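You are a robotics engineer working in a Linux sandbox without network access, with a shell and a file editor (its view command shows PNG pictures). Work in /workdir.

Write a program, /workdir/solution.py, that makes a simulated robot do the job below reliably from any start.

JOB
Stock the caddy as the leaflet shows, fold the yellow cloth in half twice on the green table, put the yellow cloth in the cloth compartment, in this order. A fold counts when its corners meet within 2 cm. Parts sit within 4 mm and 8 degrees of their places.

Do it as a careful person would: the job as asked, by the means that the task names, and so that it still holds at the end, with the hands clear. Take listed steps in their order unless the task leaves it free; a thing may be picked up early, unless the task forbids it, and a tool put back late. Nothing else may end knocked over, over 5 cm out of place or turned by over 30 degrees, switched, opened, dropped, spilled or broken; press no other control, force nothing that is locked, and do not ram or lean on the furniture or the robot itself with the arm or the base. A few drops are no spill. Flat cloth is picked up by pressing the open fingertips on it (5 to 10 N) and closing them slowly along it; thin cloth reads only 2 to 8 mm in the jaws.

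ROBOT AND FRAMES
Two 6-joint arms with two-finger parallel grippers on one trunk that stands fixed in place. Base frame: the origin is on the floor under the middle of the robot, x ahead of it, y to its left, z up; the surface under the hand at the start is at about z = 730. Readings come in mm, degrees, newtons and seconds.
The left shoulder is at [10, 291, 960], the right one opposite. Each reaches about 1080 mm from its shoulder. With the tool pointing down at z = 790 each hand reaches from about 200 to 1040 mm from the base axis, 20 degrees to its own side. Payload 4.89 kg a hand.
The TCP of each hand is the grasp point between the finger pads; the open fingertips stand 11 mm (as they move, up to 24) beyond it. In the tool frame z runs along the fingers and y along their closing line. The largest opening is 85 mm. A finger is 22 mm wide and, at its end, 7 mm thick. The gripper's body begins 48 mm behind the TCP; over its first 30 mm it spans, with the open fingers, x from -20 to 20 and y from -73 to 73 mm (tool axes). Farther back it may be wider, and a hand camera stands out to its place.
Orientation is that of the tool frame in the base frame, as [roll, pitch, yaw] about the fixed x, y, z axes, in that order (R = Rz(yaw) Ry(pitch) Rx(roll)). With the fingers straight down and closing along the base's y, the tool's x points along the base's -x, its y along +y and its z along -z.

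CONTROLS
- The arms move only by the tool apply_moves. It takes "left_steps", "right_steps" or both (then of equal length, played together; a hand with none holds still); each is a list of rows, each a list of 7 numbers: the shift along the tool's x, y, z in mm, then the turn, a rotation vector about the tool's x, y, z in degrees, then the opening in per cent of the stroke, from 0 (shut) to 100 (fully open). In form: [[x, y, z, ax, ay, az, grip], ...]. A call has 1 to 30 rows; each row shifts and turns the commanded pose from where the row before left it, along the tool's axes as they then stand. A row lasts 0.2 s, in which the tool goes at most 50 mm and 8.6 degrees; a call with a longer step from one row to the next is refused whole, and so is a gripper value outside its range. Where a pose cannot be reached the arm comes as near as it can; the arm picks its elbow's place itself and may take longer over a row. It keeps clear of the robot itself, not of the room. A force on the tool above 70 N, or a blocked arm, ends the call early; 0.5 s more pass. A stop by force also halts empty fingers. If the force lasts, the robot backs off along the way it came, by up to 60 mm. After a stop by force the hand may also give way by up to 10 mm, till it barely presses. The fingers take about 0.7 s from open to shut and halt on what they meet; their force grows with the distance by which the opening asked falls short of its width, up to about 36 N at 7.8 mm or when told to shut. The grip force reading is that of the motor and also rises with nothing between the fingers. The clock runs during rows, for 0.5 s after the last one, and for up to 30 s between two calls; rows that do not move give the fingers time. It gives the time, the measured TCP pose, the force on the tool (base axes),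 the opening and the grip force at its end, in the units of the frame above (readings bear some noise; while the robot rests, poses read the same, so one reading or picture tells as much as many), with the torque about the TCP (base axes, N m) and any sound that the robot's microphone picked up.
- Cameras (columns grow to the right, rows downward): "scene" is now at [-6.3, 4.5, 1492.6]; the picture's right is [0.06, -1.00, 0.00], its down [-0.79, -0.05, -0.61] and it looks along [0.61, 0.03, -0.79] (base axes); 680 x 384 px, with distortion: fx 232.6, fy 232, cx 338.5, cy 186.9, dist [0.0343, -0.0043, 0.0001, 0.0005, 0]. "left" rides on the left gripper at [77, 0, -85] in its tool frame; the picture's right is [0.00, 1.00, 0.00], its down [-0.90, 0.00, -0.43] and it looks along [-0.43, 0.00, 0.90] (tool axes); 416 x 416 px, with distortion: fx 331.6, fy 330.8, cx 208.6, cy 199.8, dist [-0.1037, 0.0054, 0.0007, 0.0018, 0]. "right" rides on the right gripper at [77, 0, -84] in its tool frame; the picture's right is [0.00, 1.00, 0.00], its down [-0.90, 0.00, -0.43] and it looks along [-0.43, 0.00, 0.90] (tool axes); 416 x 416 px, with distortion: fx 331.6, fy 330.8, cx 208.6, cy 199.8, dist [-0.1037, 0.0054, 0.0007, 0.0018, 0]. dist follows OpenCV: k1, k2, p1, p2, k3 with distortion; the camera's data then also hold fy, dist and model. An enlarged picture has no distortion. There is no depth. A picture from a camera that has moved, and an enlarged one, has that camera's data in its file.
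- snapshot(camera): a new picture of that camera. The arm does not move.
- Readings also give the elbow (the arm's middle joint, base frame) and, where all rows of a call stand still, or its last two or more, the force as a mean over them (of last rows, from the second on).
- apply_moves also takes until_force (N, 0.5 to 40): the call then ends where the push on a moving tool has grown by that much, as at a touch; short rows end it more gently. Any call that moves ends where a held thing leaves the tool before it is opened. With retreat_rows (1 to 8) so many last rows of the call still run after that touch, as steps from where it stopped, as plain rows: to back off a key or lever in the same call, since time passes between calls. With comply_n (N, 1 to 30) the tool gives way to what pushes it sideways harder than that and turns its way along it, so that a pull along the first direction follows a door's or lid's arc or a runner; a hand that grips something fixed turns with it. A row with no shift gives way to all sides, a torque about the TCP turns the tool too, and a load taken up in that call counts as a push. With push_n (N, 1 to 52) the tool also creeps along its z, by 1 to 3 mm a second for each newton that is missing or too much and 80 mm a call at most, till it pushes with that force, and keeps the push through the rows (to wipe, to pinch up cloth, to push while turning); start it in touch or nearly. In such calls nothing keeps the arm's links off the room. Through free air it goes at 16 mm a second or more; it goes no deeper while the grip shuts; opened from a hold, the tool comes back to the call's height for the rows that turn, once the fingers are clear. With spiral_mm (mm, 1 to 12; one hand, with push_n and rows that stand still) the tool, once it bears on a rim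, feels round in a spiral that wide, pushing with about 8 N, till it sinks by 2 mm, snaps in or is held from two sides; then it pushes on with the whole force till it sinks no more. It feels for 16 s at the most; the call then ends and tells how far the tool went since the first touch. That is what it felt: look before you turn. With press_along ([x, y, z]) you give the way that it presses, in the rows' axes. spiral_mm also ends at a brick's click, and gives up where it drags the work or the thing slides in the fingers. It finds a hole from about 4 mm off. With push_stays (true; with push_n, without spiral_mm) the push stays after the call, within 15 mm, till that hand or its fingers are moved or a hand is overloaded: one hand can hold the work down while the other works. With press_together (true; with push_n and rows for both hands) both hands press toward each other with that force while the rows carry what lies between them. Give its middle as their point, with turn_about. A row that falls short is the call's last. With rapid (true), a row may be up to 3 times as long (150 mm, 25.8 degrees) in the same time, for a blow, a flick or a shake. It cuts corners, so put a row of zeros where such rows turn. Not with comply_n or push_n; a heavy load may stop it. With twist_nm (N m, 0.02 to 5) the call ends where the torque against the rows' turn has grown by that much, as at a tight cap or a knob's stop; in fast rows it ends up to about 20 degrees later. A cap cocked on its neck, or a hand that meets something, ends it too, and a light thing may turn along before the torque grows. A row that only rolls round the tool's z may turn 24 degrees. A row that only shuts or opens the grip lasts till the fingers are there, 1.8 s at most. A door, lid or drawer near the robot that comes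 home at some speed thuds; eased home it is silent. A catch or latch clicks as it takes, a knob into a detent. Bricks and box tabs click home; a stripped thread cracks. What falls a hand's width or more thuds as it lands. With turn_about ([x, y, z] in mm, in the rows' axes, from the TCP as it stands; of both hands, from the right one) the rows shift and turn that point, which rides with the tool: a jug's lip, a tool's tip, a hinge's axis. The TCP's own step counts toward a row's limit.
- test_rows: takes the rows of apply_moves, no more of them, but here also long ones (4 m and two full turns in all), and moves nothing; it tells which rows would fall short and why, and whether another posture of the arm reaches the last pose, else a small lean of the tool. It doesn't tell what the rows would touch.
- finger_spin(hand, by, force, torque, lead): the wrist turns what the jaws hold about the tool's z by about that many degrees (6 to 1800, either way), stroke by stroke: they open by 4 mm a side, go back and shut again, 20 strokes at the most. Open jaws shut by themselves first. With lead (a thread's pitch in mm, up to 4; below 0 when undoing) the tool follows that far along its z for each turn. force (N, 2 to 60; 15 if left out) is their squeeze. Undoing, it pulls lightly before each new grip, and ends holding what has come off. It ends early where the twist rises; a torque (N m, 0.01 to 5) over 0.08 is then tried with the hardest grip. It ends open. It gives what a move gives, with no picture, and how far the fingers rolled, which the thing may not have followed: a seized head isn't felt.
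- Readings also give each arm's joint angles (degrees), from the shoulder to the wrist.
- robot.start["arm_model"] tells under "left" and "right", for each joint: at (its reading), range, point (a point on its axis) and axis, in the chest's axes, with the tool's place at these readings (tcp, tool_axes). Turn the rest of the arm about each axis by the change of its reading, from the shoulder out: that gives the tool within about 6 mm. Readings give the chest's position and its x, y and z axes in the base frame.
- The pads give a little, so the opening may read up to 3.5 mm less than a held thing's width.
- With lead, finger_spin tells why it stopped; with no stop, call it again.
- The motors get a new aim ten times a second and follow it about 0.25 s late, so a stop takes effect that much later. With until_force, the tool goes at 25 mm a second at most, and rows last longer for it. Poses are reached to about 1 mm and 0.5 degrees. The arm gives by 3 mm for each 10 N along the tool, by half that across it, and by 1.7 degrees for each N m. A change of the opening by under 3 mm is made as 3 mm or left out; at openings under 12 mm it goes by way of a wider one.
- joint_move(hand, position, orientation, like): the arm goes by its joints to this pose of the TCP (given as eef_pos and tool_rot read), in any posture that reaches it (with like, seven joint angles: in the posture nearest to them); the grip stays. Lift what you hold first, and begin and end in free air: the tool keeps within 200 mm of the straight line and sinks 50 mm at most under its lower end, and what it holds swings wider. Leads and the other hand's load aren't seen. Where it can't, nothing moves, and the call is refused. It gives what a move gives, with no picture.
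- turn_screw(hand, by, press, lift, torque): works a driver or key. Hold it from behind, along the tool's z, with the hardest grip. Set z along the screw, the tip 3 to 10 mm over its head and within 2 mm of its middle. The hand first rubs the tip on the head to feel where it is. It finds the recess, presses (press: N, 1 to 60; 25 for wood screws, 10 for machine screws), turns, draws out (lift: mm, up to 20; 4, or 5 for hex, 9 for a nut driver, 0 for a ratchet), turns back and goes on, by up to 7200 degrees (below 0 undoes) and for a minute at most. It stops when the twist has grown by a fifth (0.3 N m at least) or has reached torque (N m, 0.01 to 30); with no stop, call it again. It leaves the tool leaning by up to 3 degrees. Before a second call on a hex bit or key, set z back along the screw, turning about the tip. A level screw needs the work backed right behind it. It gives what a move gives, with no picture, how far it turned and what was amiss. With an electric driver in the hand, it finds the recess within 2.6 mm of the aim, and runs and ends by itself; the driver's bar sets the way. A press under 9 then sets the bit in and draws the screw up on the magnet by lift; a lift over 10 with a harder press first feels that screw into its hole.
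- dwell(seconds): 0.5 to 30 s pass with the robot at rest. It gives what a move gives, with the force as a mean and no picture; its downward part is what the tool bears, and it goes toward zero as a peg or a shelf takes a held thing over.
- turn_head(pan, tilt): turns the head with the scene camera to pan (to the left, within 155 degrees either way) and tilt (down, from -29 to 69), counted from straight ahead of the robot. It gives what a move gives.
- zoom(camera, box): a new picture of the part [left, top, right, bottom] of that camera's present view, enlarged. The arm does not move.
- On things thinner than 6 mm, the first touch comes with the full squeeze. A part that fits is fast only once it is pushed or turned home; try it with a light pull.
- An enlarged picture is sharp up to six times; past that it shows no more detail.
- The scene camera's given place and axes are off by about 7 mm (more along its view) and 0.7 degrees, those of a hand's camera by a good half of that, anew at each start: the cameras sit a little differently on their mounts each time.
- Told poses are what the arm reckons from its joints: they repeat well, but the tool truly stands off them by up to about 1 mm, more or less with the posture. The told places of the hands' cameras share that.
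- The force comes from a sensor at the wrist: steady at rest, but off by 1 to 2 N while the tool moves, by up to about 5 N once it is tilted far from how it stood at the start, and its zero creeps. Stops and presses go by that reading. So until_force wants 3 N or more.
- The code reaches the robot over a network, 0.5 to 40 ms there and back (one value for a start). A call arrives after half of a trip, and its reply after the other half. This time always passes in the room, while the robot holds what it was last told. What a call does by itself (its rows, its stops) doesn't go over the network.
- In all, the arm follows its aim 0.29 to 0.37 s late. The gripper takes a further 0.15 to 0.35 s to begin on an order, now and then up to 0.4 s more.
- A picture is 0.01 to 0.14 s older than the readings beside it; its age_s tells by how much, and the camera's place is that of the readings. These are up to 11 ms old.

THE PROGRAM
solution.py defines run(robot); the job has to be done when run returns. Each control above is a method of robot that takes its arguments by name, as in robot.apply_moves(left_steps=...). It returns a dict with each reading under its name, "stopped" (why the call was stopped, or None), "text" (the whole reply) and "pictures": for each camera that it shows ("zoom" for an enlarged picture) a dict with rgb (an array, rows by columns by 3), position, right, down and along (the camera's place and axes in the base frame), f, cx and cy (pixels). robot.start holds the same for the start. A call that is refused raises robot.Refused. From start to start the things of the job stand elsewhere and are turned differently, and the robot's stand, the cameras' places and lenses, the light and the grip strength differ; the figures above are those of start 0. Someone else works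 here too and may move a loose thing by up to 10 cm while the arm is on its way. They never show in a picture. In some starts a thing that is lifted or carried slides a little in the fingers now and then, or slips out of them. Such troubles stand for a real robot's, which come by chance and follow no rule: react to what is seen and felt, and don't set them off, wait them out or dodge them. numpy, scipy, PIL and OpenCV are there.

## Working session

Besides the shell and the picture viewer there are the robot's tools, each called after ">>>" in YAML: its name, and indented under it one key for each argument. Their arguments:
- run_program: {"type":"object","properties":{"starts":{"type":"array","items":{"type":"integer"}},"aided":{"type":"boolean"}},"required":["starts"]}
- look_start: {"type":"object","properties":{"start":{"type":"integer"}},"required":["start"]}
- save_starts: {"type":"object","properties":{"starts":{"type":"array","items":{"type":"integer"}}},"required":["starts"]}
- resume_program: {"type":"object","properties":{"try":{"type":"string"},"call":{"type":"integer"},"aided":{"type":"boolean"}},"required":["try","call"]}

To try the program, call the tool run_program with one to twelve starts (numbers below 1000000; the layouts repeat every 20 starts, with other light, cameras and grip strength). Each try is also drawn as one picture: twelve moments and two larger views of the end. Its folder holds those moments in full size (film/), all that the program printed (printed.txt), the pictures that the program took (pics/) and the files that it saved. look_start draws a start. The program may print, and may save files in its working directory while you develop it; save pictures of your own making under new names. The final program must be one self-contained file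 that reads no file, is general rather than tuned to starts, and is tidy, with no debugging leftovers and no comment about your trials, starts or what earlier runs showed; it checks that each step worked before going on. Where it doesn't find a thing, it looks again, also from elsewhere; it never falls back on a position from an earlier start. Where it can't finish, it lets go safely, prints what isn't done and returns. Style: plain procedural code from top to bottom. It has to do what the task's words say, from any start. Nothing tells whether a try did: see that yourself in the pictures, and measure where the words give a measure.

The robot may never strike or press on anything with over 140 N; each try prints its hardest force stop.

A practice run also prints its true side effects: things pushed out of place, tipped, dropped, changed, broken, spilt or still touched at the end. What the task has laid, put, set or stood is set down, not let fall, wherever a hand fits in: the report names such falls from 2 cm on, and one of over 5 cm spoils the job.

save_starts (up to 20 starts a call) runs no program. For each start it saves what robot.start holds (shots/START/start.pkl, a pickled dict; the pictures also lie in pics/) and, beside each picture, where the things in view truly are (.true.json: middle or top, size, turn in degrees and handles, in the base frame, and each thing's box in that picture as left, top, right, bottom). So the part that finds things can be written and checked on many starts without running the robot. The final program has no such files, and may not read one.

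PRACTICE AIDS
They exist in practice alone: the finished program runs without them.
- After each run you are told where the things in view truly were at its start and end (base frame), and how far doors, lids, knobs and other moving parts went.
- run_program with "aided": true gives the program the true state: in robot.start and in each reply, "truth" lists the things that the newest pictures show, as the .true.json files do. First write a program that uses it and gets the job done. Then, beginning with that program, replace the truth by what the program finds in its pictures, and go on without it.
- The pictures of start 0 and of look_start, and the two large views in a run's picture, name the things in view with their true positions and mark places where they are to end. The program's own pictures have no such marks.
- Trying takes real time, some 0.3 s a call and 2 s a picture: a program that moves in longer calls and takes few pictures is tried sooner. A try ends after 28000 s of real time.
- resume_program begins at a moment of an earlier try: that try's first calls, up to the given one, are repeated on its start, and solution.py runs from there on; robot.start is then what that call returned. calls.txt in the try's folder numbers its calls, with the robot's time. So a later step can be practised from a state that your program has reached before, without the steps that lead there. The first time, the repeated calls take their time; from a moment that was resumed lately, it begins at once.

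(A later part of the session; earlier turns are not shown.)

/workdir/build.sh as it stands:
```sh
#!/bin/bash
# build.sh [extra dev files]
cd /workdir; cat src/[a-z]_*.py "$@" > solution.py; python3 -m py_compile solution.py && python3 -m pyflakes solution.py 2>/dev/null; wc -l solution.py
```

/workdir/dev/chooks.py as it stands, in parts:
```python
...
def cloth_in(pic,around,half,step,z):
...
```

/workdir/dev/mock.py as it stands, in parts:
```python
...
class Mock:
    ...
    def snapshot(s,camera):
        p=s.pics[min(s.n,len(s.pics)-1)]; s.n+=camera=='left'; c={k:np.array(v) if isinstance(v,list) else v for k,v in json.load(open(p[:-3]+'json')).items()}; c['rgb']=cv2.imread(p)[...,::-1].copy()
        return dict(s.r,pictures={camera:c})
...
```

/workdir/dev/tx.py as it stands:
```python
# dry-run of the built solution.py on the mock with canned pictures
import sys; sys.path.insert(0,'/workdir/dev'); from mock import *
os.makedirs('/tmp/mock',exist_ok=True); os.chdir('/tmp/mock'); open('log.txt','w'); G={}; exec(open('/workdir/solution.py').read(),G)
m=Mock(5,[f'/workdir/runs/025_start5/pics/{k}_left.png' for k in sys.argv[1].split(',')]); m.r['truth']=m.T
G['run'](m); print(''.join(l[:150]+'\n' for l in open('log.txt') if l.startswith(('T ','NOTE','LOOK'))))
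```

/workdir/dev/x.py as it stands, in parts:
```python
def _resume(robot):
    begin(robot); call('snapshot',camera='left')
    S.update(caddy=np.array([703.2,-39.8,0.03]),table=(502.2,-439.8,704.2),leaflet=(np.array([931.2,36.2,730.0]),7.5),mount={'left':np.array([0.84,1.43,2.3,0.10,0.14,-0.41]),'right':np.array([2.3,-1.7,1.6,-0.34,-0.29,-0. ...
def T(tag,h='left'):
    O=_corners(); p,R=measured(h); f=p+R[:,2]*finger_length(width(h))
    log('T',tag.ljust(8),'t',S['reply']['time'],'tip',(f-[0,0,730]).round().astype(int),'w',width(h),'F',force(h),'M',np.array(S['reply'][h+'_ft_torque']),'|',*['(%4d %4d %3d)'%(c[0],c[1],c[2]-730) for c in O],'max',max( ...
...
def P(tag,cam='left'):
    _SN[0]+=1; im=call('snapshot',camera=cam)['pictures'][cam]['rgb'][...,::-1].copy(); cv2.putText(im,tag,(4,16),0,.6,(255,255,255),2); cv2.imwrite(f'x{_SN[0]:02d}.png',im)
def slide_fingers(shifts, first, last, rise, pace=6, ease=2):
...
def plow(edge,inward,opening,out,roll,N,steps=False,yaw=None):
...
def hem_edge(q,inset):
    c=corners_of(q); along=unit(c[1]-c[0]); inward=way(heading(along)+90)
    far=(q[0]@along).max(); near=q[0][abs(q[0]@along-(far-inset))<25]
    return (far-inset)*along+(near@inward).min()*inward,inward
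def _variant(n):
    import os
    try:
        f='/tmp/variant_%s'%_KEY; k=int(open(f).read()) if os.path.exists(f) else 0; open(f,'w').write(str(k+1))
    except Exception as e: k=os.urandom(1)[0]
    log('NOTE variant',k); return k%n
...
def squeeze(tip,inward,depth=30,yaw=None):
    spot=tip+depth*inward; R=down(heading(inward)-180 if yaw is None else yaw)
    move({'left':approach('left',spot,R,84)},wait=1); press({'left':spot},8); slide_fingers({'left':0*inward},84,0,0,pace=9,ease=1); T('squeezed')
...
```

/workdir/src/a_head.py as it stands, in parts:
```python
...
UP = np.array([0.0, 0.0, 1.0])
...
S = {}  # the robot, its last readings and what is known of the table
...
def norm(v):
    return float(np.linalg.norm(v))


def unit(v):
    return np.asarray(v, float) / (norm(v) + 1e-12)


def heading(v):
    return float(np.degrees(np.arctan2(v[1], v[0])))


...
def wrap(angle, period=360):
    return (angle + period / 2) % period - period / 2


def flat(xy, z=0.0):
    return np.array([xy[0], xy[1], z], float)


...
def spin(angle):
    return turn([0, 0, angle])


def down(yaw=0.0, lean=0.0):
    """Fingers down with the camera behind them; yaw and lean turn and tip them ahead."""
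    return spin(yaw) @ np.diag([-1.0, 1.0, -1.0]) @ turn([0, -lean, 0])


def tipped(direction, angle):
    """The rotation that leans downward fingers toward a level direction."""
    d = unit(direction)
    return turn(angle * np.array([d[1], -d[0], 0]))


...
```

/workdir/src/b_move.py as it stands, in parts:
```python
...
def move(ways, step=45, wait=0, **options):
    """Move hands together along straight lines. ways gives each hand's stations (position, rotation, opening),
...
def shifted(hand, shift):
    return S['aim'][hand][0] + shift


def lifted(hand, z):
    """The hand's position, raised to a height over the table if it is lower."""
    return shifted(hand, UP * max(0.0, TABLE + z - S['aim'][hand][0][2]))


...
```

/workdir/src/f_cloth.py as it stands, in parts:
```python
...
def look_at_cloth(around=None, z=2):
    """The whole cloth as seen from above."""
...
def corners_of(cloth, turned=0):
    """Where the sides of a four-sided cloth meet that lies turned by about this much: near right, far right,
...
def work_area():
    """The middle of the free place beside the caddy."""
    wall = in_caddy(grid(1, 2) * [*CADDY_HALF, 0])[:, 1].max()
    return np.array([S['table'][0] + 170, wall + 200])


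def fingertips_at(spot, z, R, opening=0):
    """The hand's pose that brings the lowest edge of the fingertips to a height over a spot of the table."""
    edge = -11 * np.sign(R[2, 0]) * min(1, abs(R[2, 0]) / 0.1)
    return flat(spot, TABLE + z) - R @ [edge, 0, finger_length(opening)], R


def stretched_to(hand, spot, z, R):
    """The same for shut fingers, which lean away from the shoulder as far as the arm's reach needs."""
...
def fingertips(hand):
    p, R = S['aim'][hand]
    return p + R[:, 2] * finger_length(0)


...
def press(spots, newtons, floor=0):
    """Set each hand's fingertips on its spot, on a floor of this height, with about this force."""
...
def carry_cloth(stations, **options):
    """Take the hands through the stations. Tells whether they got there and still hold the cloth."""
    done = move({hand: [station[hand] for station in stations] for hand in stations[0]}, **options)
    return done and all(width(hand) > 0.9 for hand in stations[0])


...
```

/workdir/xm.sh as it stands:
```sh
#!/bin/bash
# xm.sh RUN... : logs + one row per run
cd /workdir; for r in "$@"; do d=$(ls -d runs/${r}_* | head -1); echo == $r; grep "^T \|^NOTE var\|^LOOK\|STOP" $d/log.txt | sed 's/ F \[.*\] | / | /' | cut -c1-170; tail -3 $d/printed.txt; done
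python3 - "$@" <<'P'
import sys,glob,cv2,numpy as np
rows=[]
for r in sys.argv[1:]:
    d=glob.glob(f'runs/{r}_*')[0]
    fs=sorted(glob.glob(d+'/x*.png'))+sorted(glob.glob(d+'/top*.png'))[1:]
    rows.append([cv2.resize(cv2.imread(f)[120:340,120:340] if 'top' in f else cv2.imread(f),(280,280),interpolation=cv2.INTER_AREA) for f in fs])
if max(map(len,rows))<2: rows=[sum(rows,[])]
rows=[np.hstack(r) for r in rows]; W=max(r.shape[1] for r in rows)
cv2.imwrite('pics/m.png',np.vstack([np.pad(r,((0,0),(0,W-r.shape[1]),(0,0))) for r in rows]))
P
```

```bash
cd /workdir; ./xm.sh 045 046 047 | grep -v "LOOK 1\|T start"
```

```text
== 045
NOTE variant 0
T pinch2   t 224.7 tip [638 252 3] w 9.2 | ( 698  366   7) ( 703  151   1) ( 709  154   3) ( 701  352   6) max 215 open 0.37
T hang2    t 228.0 tip [672 143 174] w 4.0 | ( 718  164  59) ( 728  132  67) ( 746  121  86) ( 732  166  84) max 58 open 0.09
T swept    t 230.5 tip [672 233 94] w 4.0 | ( 722  210   1) ( 727  180   1) ( 745  188  13) ( 732  254   3) max 74 open 0.12
T laid2    t 233.6 tip [672 375 11] w 4.0 | ( 729  265   1) ( 731  270   5) ( 750  286   5) ( 737  291   1) max 30 open 0.21
T free2    t 236.7 tip [671 437 132] w 14.0 | ( 729  266   1) ( 731  270   6) ( 750  285   4) ( 737  291   1) max 28 open 0.24
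LOOK 2 module t 240.0 open 0.23 sides [146.2 129.7 124.1 123.8] miss [8.9 10.9 1.22 0.42] gaps (7 24 15 26 28 22)
T squeezed t 257.9 tip [638 381 1] w 4.0 | ( 727  269   1) ( 732  274   1) ( 751  290   1) ( 736  296   1) max 32 open 0.18
T hang     t 262.0 tip [739 252 190] w 4.0 | ( 761  194  94) ( 772  196  99) ( 795  219 102) ( 763  231  92) max 43 open 0.10
T laid     t 266.6 tip [593 423 9] w 4.0 | ( 672  304   1) ( 678  309   2) ( 704  330   1) ( 690  340   2) max 41 open 0.18
T free     t 269.3 tip [593 423 87] w 18.0 | ( 645  339   1) ( 652  344   1) ( 674  345   1) ( 655  396   3) max 58 open 0.13
LOOK 3 module t 275.0 open 0.22 sides [125.3 115.3 137.0 144.4] miss [-0.31 0.48 1.7 18.7] gaps (13 14 91 76 25 87)
== 046
NOTE variant 1
T pinch2   t 230.0 tip [638 253 -18] w 85.6 | ( 699  376   6) ( 705  145   1) ( 709  144   3) ( 701  362   5) max 232 open 0.41
#10 231.3 appl carry_cloth:1275 (l [637.2 253.1 790.3] F [0.10 0.90 -0.80] w 24.8 gf 2) STOP 3 (left hand): the held thing left the tool; the commanded pose i
T hang2    t 231.3 tip [637 253 37] w 24.8 | ( 699  376   6) ( 705  145   1) ( 709  144   3) ( 701  362   5) max 232 open 0.41
T swept    t 235.4 tip [672 234 105] w 0.00 | ( 699  376   6) ( 705  145   1) ( 709  144   3) ( 701  362   5) max 232 open 0.41
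T laid2    t 238.5 tip [673 376 12] w 0.00 | ( 699  376   6) ( 705  145   1) ( 709  144   3) ( 701  362   5) max 232 open 0.41
T free2    t 241.4 tip [672 427 132] w 14.0 | ( 699  376   6) ( 705  145   1) ( 709  144   3) ( 701  362   5) max 232 open 0.41
LOOK 2 module t 244.9 open 0.40 sides [131.5 224.8 134.1 224.0] miss [1.8 -2.5 0.48 0.96] gaps (231 5 218 14 232 217)
T squeezed t 262.8 tip [591 346 1] w 3.2 | ( 663  382   5) ( 705  145   1) ( 709  144   3) ( 675  371   1) max 242 open 0.38
T hang     t 267.5 tip [798 227 190] w 3.2 | ( 794  218 109) ( 789  141   1) ( 790  133   1) ( 834  217 125) max 156 open 0.13
T laid     t 272.6 tip [592 423 8] w 3.2 | ( 623  340   1) ( 793  241   1) ( 796  242   4) ( 657  363   1) max 199 open 0.39
T free     t 275.3 tip [592 423 87] w 18.4 | ( 622  339   1) ( 794  241   1) ( 796  242   4) ( 657  364   1) max 199 open 0.40
LOOK 3 module t 281.1 open 0.38 sides [148.6 180.7 122.6 247.4] miss [9.2 -1.15 -1.21 -24.7] gaps (198 4 185 43 199 184)
== 047
NOTE variant 2
T pinch2   t 240.5 tip [649 253 -12] w 77.6 | ( 702  362   6) ( 706  155   1) ( 708  151   5) ( 704  353   6) max 211 open 0.38
#10 241.9 appl carry_cloth:1275 (l [648.2 254.0 810.4] F [0.40 -0.10 -0.60] w 0.00 gf 22) STOP 4 (left hand): the held thing left the tool; the commanded pose i
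T hang2    t 241.9 tip [648 254 56] w 0.00 | ( 702  362   6) ( 706  155   1) ( 708  151   4) ( 704  353   5) max 211 open 0.38
T swept    t 245.8 tip [672 233 95] w 0.00 | ( 702  362   6) ( 706  155   1) ( 708  151   4) ( 704  353   6) max 211 open 0.39
T laid2    t 248.9 tip [672 375 13] w 0.00 | ( 702  362   6) ( 706  155   1) ( 708  151   4) ( 704  353   6) max 211 open 0.39
T free2    t 252.0 tip [672 438 132] w 14.0 | ( 702  362   6) ( 706  155   1) ( 708  151   4) ( 704  353   6) max 211 open 0.39
LOOK 2 module t 255.3 open 0.38 sides [132.6 201.7 137.1 210.8] miss [1.7 -2.8 -1.39 2.1] gaps (207 5 202 9 211 198)
T squeezed t 273.3 tip [591 340 0] w 2.8 | ( 683  365   3) ( 706  155   1) ( 708  151   4) ( 688  355   2) max 215 open 0.35
T hang     t 277.6 tip [749 262 190] w 2.8 | ( 765  281 117) ( 766  168   1) ( 765  158   1) ( 788  284 126) max 179 open 0.16
T laid     t 282.1 tip [593 423 9] w 2.8 | ( 636  375   1) ( 732  203  19) ( 735  193  15) ( 666  379   1) max 208 open 0.21
T free     t 284.9 tip [593 423 87] w 18.0 | ( 635  375   1) ( 736  204  15) ( 738  193  13) ( 664  379   1) max 209 open 0.24
LOOK 3 module t 290.6 open 0.22 sides [8.0 252.7 50.7 280.6] miss [-1.9 -0.36 -28.4 -11.3] gaps (199 11 201 29 209 190)
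```

View /workdir/pics/m.png

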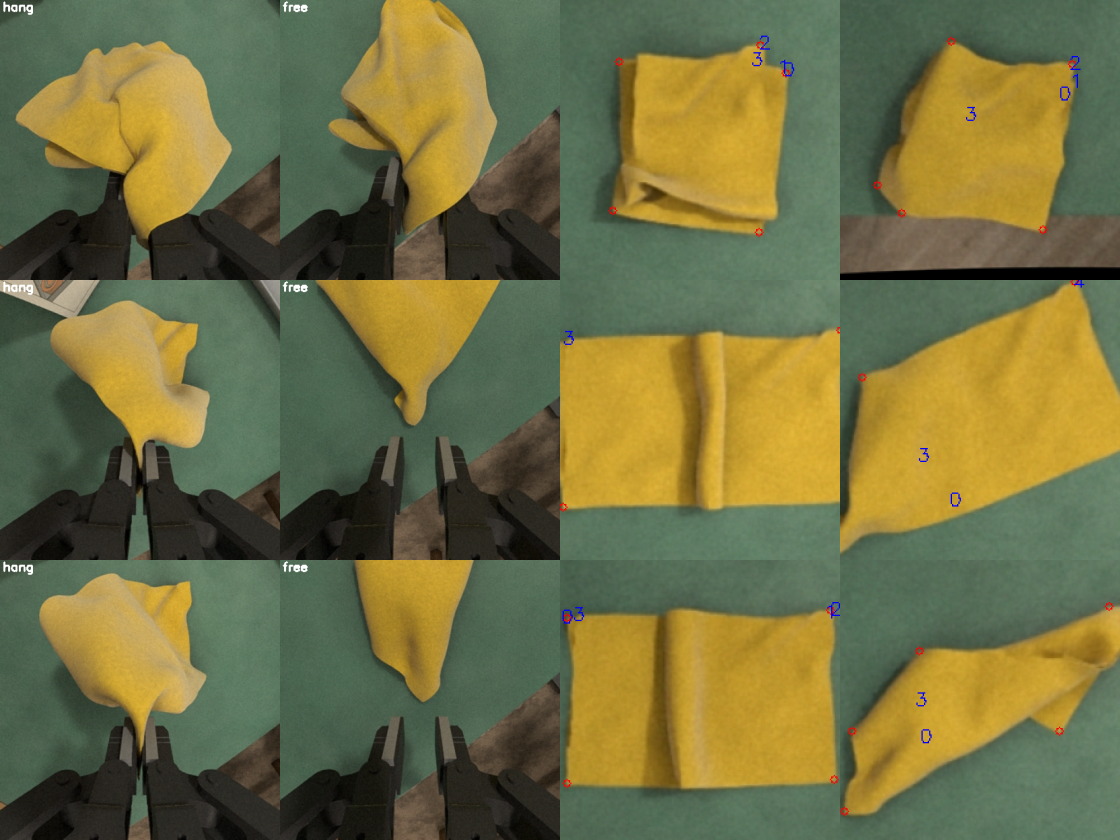

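```bash
cd /workdir; for r in 032 033 034 035 036; do d=$(ls -d runs/${r}_*|head -1); echo == $d $(ls $d | tr '\n' ' '); sed -n '/^def run(robot)/,$p' $d/solution.py | awk '/^def run/{c++} {a[c]=a[c] "\n" $0} END{print a[c]}' | head -24 | cut -c1-260; done
```

```text
== runs/032_start5 calls.txt film film.png log.txt looks.pkl pics printed.txt solution.py top01__run_co.png top02_module.png top03_module.png x01.png x02.png x03.png x04.png x05.png x06.png x07.png

def run(robot):
    _resume(robot); W=work_area()
    strip=cloth_in(snapshot('left'),W,330,1,4); T('strip')
    fold2_one(strip); q=look_at_cloth(W,8)
    e,inward=hem_edge(q,35); log('NOTE edge',e,inward)
    plow(e,inward,44,8,6,9,True)
    lay_held(W+[0,-45],way(90),105); release(); q=look_at_cloth(W,8); log('NOTE',_tm.strftime('%X'))
== runs/033_start5 calls.txt film film.png log.txt looks.pkl pics printed.txt solution.py top01__run_co.png top02_module.png

def run(robot):
    _resume(robot); W=work_area()
    strip=cloth_in(snapshot('left'),W,330,1,4); T('strip')
    v=[(66,64,20),(66,38,20),(66,64,12),(66,50,28)][_variant(4)]; log('NOTE',v)
    fold2_one(strip,*v); q=look_at_cloth(W,8)
== runs/034_start5 calls.txt film film.png log.txt looks.pkl pics printed.txt solution.py top01__run_co.png top02_module.png

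def run(robot):
    _resume(robot); W=work_area()
    strip=cloth_in(snapshot('left'),W,330,1,4); T('strip')
    v=[(66,64,20),(66,38,20),(66,64,12),(66,50,28)][_variant(4)]; log('NOTE',v)
    fold2_one(strip,*v); q=look_at_cloth(W,8)
== runs/035_start5 calls.txt film film.png log.txt looks.pkl pics printed.txt solution.py top01__run_co.png top02_module.png x01.png x02.png x03.png x04.png x05.png

def run(robot):
    _resume(robot); W=work_area()
    strip=cloth_in(snapshot('left'),W,330,1,4); T('strip')
    inset,opening=[(50,50),(28,50)][_variant(2)]; log('NOTE',inset,opening)
    c=corners_of(strip); e,inward=hem_edge(strip,inset); goal=c[2]-inset*unit(c[2]-c[3])
    plow(e,inward,opening,8,3,10)
    f=fingertips('left')[:2]; R=down(heading(inward)-90); D=norm(goal-f)-26; u=unit(goal-f)
    carry_cloth([{'left':stretched_to('left',f+s*D*u,z,R)} for s,z in((0,12),(0.2,55),(0.45,85))],step=20); T('half'); P('half')
    carry_cloth([{'left':stretched_to('left',f+s*D*u,z,R)} for s,z in((0.7,65),(0.9,30))],step=20); T('near'); P('near')
    carry_cloth([{'left':stretched_to('left',f+D*u,8,R)}],step=12,wait=1); T('laid'); P('laid')
    move({'left':[(None,None,18),(None,),(None,),(shifted('left',flat(u)*22+UP*10),),(shifted('left',flat(u)*30+UP*80),)]},step=12); T('free'); P('free')
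    q=look_at_cloth(W+[0,60],8)
== runs/036_start5 calls.txt film film.png log.txt looks.pkl pics printed.txt solution.py top01__run_co.png top02_module.png x01.png x02.png x03.png x04.png x05.png

def run(robot):
    _resume(robot); W=work_area()
    strip=cloth_in(snapshot('left'),W,330,1,4); T('strip')
    inset,opening=[(50,50),(28,50)][_variant(2)]; log('NOTE',inset,opening)
    c=corners_of(strip); e,inward=hem_edge(strip,inset); goal=c[2]-inset*unit(c[2]-c[3])
    plow(e,inward,opening,8,3,10)
    f=fingertips('left')[:2]; R=down(heading(inward)-90); D=norm(goal-f)-26; u=unit(goal-f)
    carry_cloth([{'left':stretched_to('left',f+s*D*u,z,R)} for s,z in((0,12),(0.2,55),(0.45,85))],step=20); T('half'); P('half')
    carry_cloth([{'left':stretched_to('left',f+s*D*u,z,R)} for s,z in((0.7,65),(0.9,30))],step=20); T('near'); P('near')
    carry_cloth([{'left':stretched_to('left',f+D*u,8,R)}],step=12,wait=1); T('laid'); P('laid')
    move({'left':[(None,None,18),(None,),(None,),(shifted('left',flat(u)*22+UP*10),),(shifted('left',flat(u)*30+UP*80),)]},step=12); T('free'); P('free')
    q=look_at_cloth(W+[0,60],8)
```

```bash
cd /workdir; ./xm.sh 035 036 | grep -v "LOOK 1"
```

```text
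== 035
T strip    t 211.0 tip [697 254 380] w 85.2 | ( 700  395   6) ( 703  121   1) ( 705  114   5) ( 703  386   4) max 281 open 0.50
NOTE variant 0
T pressed  t 218.8 tip [655 130 1] w 51.2 | ( 700  395   6) ( 703  121   1) ( 705  114   5) ( 703  386   4) max 281 open 0.50
T shut     t 221.9 tip [656 154 1] w 3.6 | ( 700  395   6) ( 699  144   1) ( 679  130  23) ( 702  386   5) max 266 open 0.45
T half     t 224.0 tip [654 250 84] w 2.8 | ( 700  394   6) ( 678  210  58) ( 709  248  90) ( 703  385   5) max 192 open 0.31
T near     t 226.0 tip [654 343 29] w 2.8 | ( 700  394   6) ( 680  305  28) ( 708  345  36) ( 703  385   5) max 94 open 0.25
T laid     t 227.5 tip [654 363 7] w 2.8 | ( 700  395   5) ( 667  325  34) ( 702  377  26) ( 703  385   4) max 83 open 0.24
T free     t 231.0 tip [653 393 87] w 18.0 | ( 700  395   5) ( 675  327  40) ( 701  393  19) ( 703  385   4) max 80 open 0.24
LOOK 2 module t 234.6 open 0.24 sides [135.0 131.1 134.5 127.7] miss [0.07 2.2 -1.9 0.44] gaps (80 74 17 10 14 74)
== 036
T strip    t 211.0 tip [697 254 380] w 85.2 | ( 700  395   6) ( 703  121   1) ( 705  114   5) ( 703  386   4) max 281 open 0.50
NOTE variant 1
T pressed  t 218.8 tip [677 131 1] w 51.2 | ( 700  395   6) ( 703  121   1) ( 705  115   8) ( 703  386   4) max 280 open 0.50
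T shut     t 221.9 tip [678 155 1] w 4.0 | ( 700  394   6) ( 694  153  10) ( 702  147  11) ( 703  384   5) max 247 open 0.46
T half     t 224.0 tip [677 250 85] w 3.2 | ( 700  394   6) ( 693  249  93) ( 702  245  95) ( 703  384   5) max 174 open 0.32
T near     t 225.9 tip [676 343 29] w 3.2 | ( 700  394   6) ( 692  342  38) ( 701  338  39) ( 703  384   5) max 65 open 0.25
T laid     t 227.5 tip [676 364 8] w 3.2 | ( 700  394   6) ( 692  363  16) ( 701  360  17) ( 703  385   6) max 36 open 0.24
T free     t 231.0 tip [675 393 88] w 18.0 | ( 700  394   4) ( 690  375  18) ( 696  391  26) ( 703  385   2) max 26 open 0.24
LOOK 2 module t 234.5 open 0.24 sides [136.4 130.3 134.3 127.6] miss [0.44 4.0 -0.68 1.48] gaps (26 19 26 10 23 23)
```

View /workdir/pics/m.png

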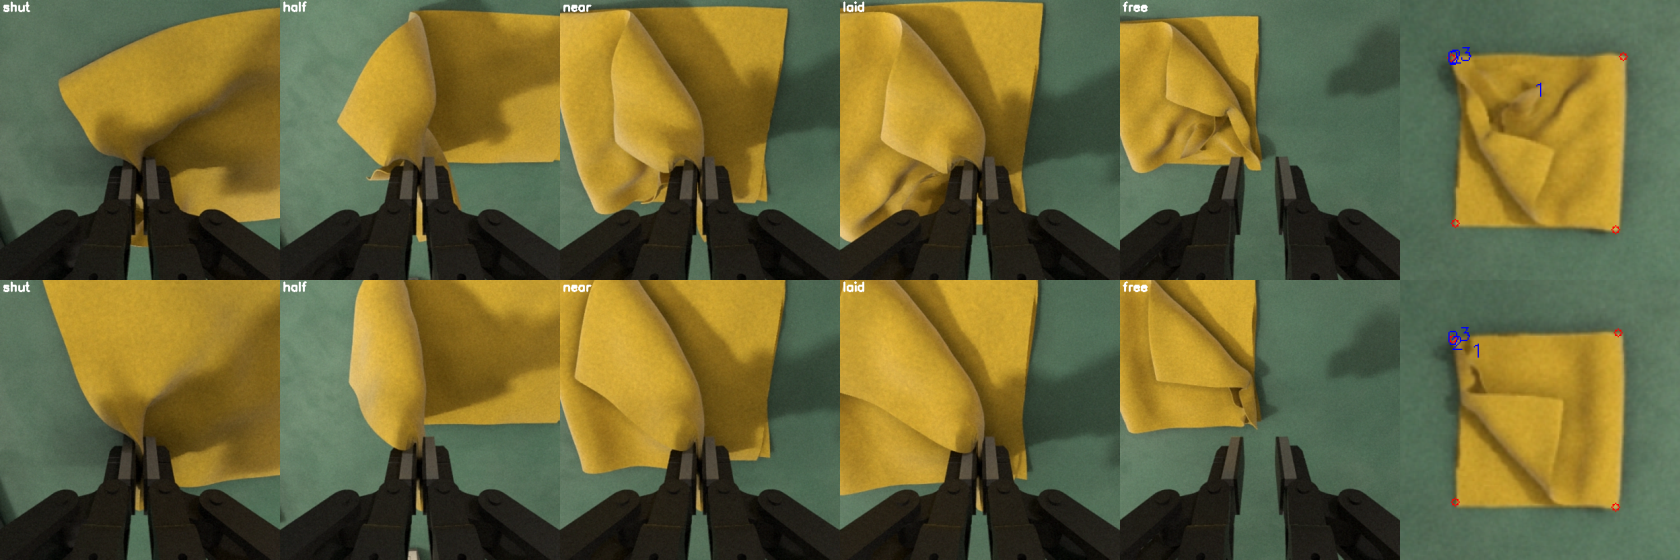

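```bash
cd /workdir; cat >> dev/x.py <<'E'
def iron1(corner,inward,depth,floor=6,N=6):
    spot=corner+depth*inward; yaw=wrap(heading(inward)+90+30,180)-30; R=down(yaw)
    move({'left':[(lifted('left',50),None,0),fingertips_at(spot,50,R),(None,),fingertips_at(spot,22,R)]},step=30,wait=1)
    press({'left':spot},N,floor); slide_fingers({'left':-36*inward},0,72,45,8); T('ironed'); P('ironed')
def hover_plow(a,b,z,opening=40):
    yaw=wrap(heading(b-a)+30,180)-30; R=down(yaw)
    move({'left':[(lifted('left',70),None,opening),fingertips_at(a,70,R,opening),fingertips_at(a,z+8,R,opening),fingertips_at(a+15*unit(b-a),z,R,opening)]},step=30,wait=1); P('behind')
    move({'left':[fingertips_at(b,z,R,opening),fingertips_at(b,50,R,opening)]},step=14); T('plowed'); P('plowed')
def carry_over(goal,short,lean,yaw,direction=None):
    f=fingertips('left')[:2]; R=down(heading(S['aim']['left'][1][:,1])-90); u=unit(goal-f); D=norm(goal-f)-short; d=u if direction is None else direction
    st=lambda s,z,k:{'left':stretched_to('left',f+s*D*u,z,tipped(-d,k*lean)@spin(k*yaw)@R)}
    carry_cloth([st(0,12,0),st(0.2,55,0.3),st(0.45,88,0.8),st(0.7,68,1)],step=20); T('half'); P('half')
    carry_cloth([st(0.9,32,1),st(1,12,1)],step=14,wait=1); T('laid'); P('laid')
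    move({'left':[(shifted('left',UP*3),None,16),(None,),(None,),(None,),(shifted('left',flat(d)*35+UP*6),),(shifted('left',flat(d)*45+UP*70),)]},step=12); T('free'); P('free')
E
cat > dev/x1.py <<'E'
_KEY='f'
def run(robot):
    _resume(robot); W=work_area()
    strip=cloth_in(snapshot('left'),W,330,1,4); v=_variant(3)
    c=corners_of(strip); inward=unit(c[2]-c[1]); near=unit(c[3]-c[2])
    if v<2:
        e,inward=hem_edge(strip,24); plow(e,inward,50,8,4,10); carry_over(c[2]+24*near,28,45,(0,45)[v])
    else:
        diag=unit(inward+near); squeeze(c[1],diag,26,heading(diag)-180+0); carry_over(c[2]+18*near,20,45,0,inward)
    mid=(c[1]+c[2])/2
    hover_plow(mid+18*inward+22*near,c[3]+8*(inward+near),9.5)
    iron1(c[3],unit(-inward-near),55); iron1(c[2],unit(near-1.5*inward),52)
    q=look_at_cloth(W+[0,60],8)
E
./build.sh dev/hooks.py dev/chooks.py dev/x.py dev/x1.py; rm -f /tmp/variant_f; for i in 1 2 3; do python3 dev/tx.py 110,121,121,121,121,121,121,121,121,121,121,121,121 2>&1 | tail -4|cut -c1-70; done; rm -f /tmp/variant_f
```

```text
1767 solution.py
T ironed   t 41.4 tip [721 334 45] w 72.0 F [0.00 0.00 0.00] M [0.00 0
LOOK 2 module t 44.1 open 0.24 sides [131.9 146.8 131.6 128.6] miss [3


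T ironed   t 42.2 tip [721 334 45] w 72.0 F [0.00 0.00 0.00] M [0.00 0
LOOK 2 module t 44.9 open 0.24 sides [131.9 146.8 131.6 128.6] miss [3


T ironed   t 44.4 tip [722 334 45] w 72.0 F [0.00 0.00 0.00] M [0.00 0
LOOK 2 module t 47.1 open 0.24 sides [131.9 146.8 131.6 128.6] miss [3
```

>>> resume_program:
  try: "025_start5"
  call: 86
  aided: true

```text
start 5: the program ran to its end; ended at 266 s after 34 calls; force stops 0; side effects: none; picture: runs/048_start5/film.png
truly, at the start (base frame, mm): contact spray can middle [603.0, -238.0, 778.0], turned -55.0 degrees; screen cleaner middle [935.0, -224.0, 775.0], turned 111.0 degrees; dusting brush middle [939.0, -348.0, 768.0], turned -150.0 degrees; solder dispenser middle [886.0, -276.0, 761.0], turned -124.0 degrees; heat paste middle [729.0, -316.0, 749.0], turned -25.0 degrees; orange tape roll middle [640.0, -322.0, 739.0], turned 114.0 degrees; fuse pack middle [712.0, -202.0, 745.0], turned -67.0 degrees; yellow cloth middle [738.0, 242.0, 749.0], its own corners [[654.0, 287.0, 731.0], [688.0, 223.0, 730.0], [808.0, 166.0, 731.0], [713.0, 296.0, 733.0]], 22% lying open; green table top [848.0, 127.0, 730.0], turned -90.0 degrees; cloth compartment top [769.0, -40.0, 736.0], turned -90.0 degrees; grey caddy middle [703.0, -40.0, 744.0], turned -90.0 degrees
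truly, at the end (base frame, mm): contact spray can middle [603.0, -238.0, 778.0], turned -55.0 degrees; screen cleaner middle [935.0, -224.0, 775.0], turned 111.0 degrees; dusting brush middle [939.0, -348.0, 768.0], turned -150.0 degrees; solder dispenser middle [886.0, -276.0, 761.0], turned -124.0 degrees; heat paste middle [729.0, -316.0, 749.0], turned -25.0 degrees; orange tape roll middle [640.0, -322.0, 739.0], turned 114.0 degrees; fuse pack middle [712.0, -202.0, 745.0], turned -67.0 degrees; yellow cloth middle [605.0, 363.0, 734.0], its own corners [[664.0, 434.0, 735.0], [660.0, 424.0, 741.0], [657.0, 437.0, 734.0], [665.0, 427.0, 735.0]], 25% lying open; green table top [848.0, 127.0, 730.0], turned -90.0 degrees; cloth compartment top [769.0, -40.0, 736.0], turned -90.0 degrees; grey caddy middle [703.0, -40.0, 744.0], turned -90.0 degrees
```

>>> resume_program:
  try: "025_start5"
  call: 86
  aided: true

```text
start 5: the program ran to its end; ended at 270 s after 36 calls; force stops 0; side effects: none; picture: runs/049_start5/film.png
truly, at the start (base frame, mm): contact spray can middle [603.0, -238.0, 778.0], turned -55.0 degrees; screen cleaner middle [935.0, -224.0, 775.0], turned 111.0 degrees; dusting brush middle [939.0, -348.0, 768.0], turned -150.0 degrees; solder dispenser middle [886.0, -276.0, 761.0], turned -124.0 degrees; heat paste middle [729.0, -316.0, 749.0], turned -25.0 degrees; orange tape roll middle [640.0, -322.0, 739.0], turned 114.0 degrees; fuse pack middle [712.0, -202.0, 745.0], turned -67.0 degrees; yellow cloth middle [738.0, 242.0, 749.0], its own corners [[654.0, 287.0, 731.0], [688.0, 223.0, 730.0], [808.0, 166.0, 731.0], [713.0, 296.0, 733.0]], 22% lying open; green table top [848.0, 127.0, 730.0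], turned -90.0 degrees; cloth compartment top [769.0, -40.0, 736.0], turned -90.0 degrees; grey caddy middle [703.0, -40.0, 744.0], turned -90.0 degrees
truly, at the end (base frame, mm): contact spray can middle [603.0, -238.0, 778.0], turned -55.0 degrees; screen cleaner middle [935.0, -224.0, 775.0], turned 111.0 degrees; dusting brush middle [939.0, -348.0, 768.0], turned -150.0 degrees; solder dispenser middle [886.0, -276.0, 761.0], turned -124.0 degrees; heat paste middle [729.0, -316.0, 749.0], turned -25.0 degrees; orange tape roll middle [640.0, -322.0, 739.0], turned 114.0 degrees; fuse pack middle [712.0, -202.0, 745.0], turned -67.0 degrees; yellow cloth middle [571.0, 390.0, 735.0], its own corners [[661.0, 357.0, 733.0], [625.0, 366.0, 742.0], [662.0, 381.0, 731.0], [657.0, 356.0, 733.0]], 23% lying open; green table top [848.0, 127.0, 730.0], turned -90.0 degrees; cloth compartment top [769.0, -40.0, 736.0], turned -90.0 degrees; grey caddy middle [703.0, -40.0, 744.0], turned -90.0 degrees
```

>>> resume_program:
  try: "025_start5"
  call: 86
  aided: true

```text
start 5: the program ran to its end; ended at 276 s after 36 calls; force stops 0; side effects: none; picture: runs/050_start5/film.png
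truly, at the start (base frame, mm): contact spray can middle [603.0, -238.0, 778.0], turned -55.0 degrees; screen cleaner middle [935.0, -224.0, 775.0], turned 111.0 degrees; dusting brush middle [939.0, -348.0, 768.0], turned -150.0 degrees; solder dispenser middle [886.0, -276.0, 761.0], turned -124.0 degrees; heat paste middle [729.0, -316.0, 749.0], turned -25.0 degrees; orange tape roll middle [640.0, -322.0, 739.0], turned 114.0 degrees; fuse pack middle [712.0, -202.0, 745.0], turned -67.0 degrees; yellow cloth middle [738.0, 242.0, 749.0], its own corners [[654.0, 287.0, 731.0], [688.0, 223.0, 730.0], [808.0, 166.0, 731.0], [713.0, 296.0, 733.0]], 22% lying open; green table top [848.0, 127.0, 730.0], turned -90.0 degrees; cloth compartment top [769.0, -40.0, 736.0], turned -90.0 degrees; grey caddy middle [703.0, -40.0, 744.0], turned -90.0 degrees
truly, at the end (base frame, mm): contact spray can middle [603.0, -238.0, 778.0], turned -55.0 degrees; screen cleaner middle [935.0, -224.0, 775.0], turned 111.0 degrees; dusting brush middle [939.0, -348.0, 768.0], turned -150.0 degrees; solder dispenser middle [886.0, -276.0, 761.0], turned -124.0 degrees; heat paste middle [729.0, -316.0, 749.0], turned -25.0 degrees; orange tape roll middle [640.0, -322.0, 739.0], turned 114.0 degrees; fuse pack middle [712.0, -202.0, 745.0], turned -67.0 degrees; yellow cloth middle [552.0, 468.0, 736.0], its own corners [[626.0, 420.0, 734.0], [611.0, 434.0, 746.0], [661.0, 474.0, 740.0], [619.0, 415.0, 733.0]], 24% lying open; green table top [848.0, 127.0, 730.0], turned -90.0 degrees; cloth compartment top [769.0, -40.0, 736.0], turned -90.0 degrees; grey caddy middle [703.0, -40.0, 744.0], turned -90.0 degrees
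```

```bash
cd /workdir; sed -i 's/(280,280)/(SZ,SZ)/; s/^rows=\[\]$/rows=[]; SZ=220/' xm.sh; ./xm.sh 048 049 050 | grep -v "LOOK 1"
```

```text
== 048
NOTE variant 0
T pressed  t 218.8 tip [681 129 2] w 51.2 | ( 700  395   6) ( 703  121   1) ( 705  114   6) ( 703  386   4) max 281 open 0.50
T shut     t 221.9 tip [683 154 1] w 4.0 | ( 700  395   6) ( 701  151  12) ( 696  154  25) ( 702  386   5) max 244 open 0.46
T half     t 225.0 tip [680 299 68] w 2.4 | ( 700  395   6) ( 698  308  77) ( 693  318  86) ( 702  386   5) max 112 open 0.29
T laid     t 227.3 tip [680 361 12] w 2.4 | ( 700  395   7) ( 698  370  21) ( 693  380  30) ( 702  388   6) max 29 open 0.26
T free     t 230.7 tip [679 405 82] w 16.4 | ( 700  395   5) ( 699  369  21) ( 699  393   6) ( 702  388   5) max 31 open 0.27
T plowed   t 238.1 tip [560 398 50] w 40.4 | ( 700  395   5) ( 706  373  11) ( 696  394   6) ( 702  388   5) max 24 open 0.26
T ironed   t 250.5 tip [581 377 47] w 72.0 | ( 663  437   5) ( 660  426  12) ( 658  438   4) ( 665  430   4) max 15 open 0.26
T ironed   t 262.7 tip [695 375 47] w 72.0 | ( 664  434   5) ( 660  424  11) ( 657  437   4) ( 665  427   5) max 15 open 0.25
LOOK 2 module t 265.8 open 0.25 sides [135.3 134.2 136.0 135.8] miss [0.32 3.1 3.2 0.44] gaps (12 15 13 7 8 8)
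== 049
NOTE variant 1
T pressed  t 218.7 tip [682 131 2] w 51.2 | ( 700  395   6) ( 703  121   1) ( 705  114   7) ( 703  386   4) max 281 open 0.50
T shut     t 222.5 tip [683 156 1] w 2.4 | ( 700  395   6) ( 698  155   2) ( 697  155  23) ( 702  386   5) max 241 open 0.46
T half     t 225.6 tip [680 300 68] w 2.0 | ( 700  395   6) ( 692  308  61) ( 690  322  76) ( 702  386   5) max 103 open 0.29
T laid     t 228.0 tip [680 362 12] w 2.0 | ( 699  396   5) ( 692  370   6) ( 689  383  20) ( 702  388   3) max 27 open 0.25
T free     t 231.3 tip [680 406 82] w 16.0 | ( 699  397   4) ( 695  372  12) ( 691  397   4) ( 702  389   4) max 27 open 0.26
T plowed   t 239.8 tip [560 398 50] w 40.0 | ( 678  367   5) ( 641  362  13) ( 674  376   4) ( 672  361   4) max 38 open 0.23
T ironed   t 251.1 tip [582 376 49] w 72.0 | ( 661  357   3) ( 625  366  12) ( 662  381   1) ( 657  356   3) max 41 open 0.23
T ironed   t 264.4 tip [695 375 45] w 72.4 | ( 661  357   3) ( 625  366  12) ( 662  381   1) ( 657  356   3) max 41 open 0.23
LOOK 2 module t 267.5 open 0.22 sides [76.4 147.2 155.4 160.1] miss [2.9 6.2 2.1 21.3] gaps (38 41 26 4 24 35)
LOOK 3 module t 269.8 open 0.22 sides [77.5 146.8 155.6 159.0] miss [3.0 6.2 2.3 17.2] gaps (38 41 26 4 24 35)
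== 050
NOTE variant 2
T squeezed t 227.6 tip [684 134 0] w 3.2 | ( 703  390   7) ( 692  127   3) ( 697  123  24) ( 706  376   4) max 268 open 0.45
T half     t 230.9 tip [685 299 67] w 3.2 | ( 703  390   6) ( 693  295  74) ( 697  307  92) ( 706  376   5) max 120 open 0.25
T laid     t 233.4 tip [686 369 12] w 3.2 | ( 702  390   6) ( 695  366  19) ( 698  377  36) ( 706  378   4) max 33 open 0.22
T free     t 236.8 tip [685 413 81] w 16.4 | ( 704  391   4) ( 702  376  12) ( 687  433  14) ( 708  381   4) max 59 open 0.24
T plowed   t 243.8 tip [559 398 49] w 40.4 | ( 657  425   4) ( 637  428  17) ( 659  488   9) ( 653  416   5) max 72 open 0.25
T ironed   t 257.3 tip [581 377 44] w 72.4 | ( 626  420   4) ( 611  434  16) ( 661  474  10) ( 619  415   3) max 73 open 0.24
T ironed   t 270.8 tip [695 375 45] w 72.8 | ( 626  420   4) ( 611  434  16) ( 661  474  10) ( 619  415   3) max 73 open 0.24
LOOK 2 module t 273.9 open 0.23 sides [161.2 116.4 103.6 179.8] miss [23.8 -1.6 -7.6 22.2] gaps (24 64 73 9 65 24)
LOOK 3 module t 276.4 open 0.23 sides [150.9 112.0 112.1 175.0] miss [21.3 -8.4 -7.5 19.1] gaps (24 64 73 9 65 24)
```

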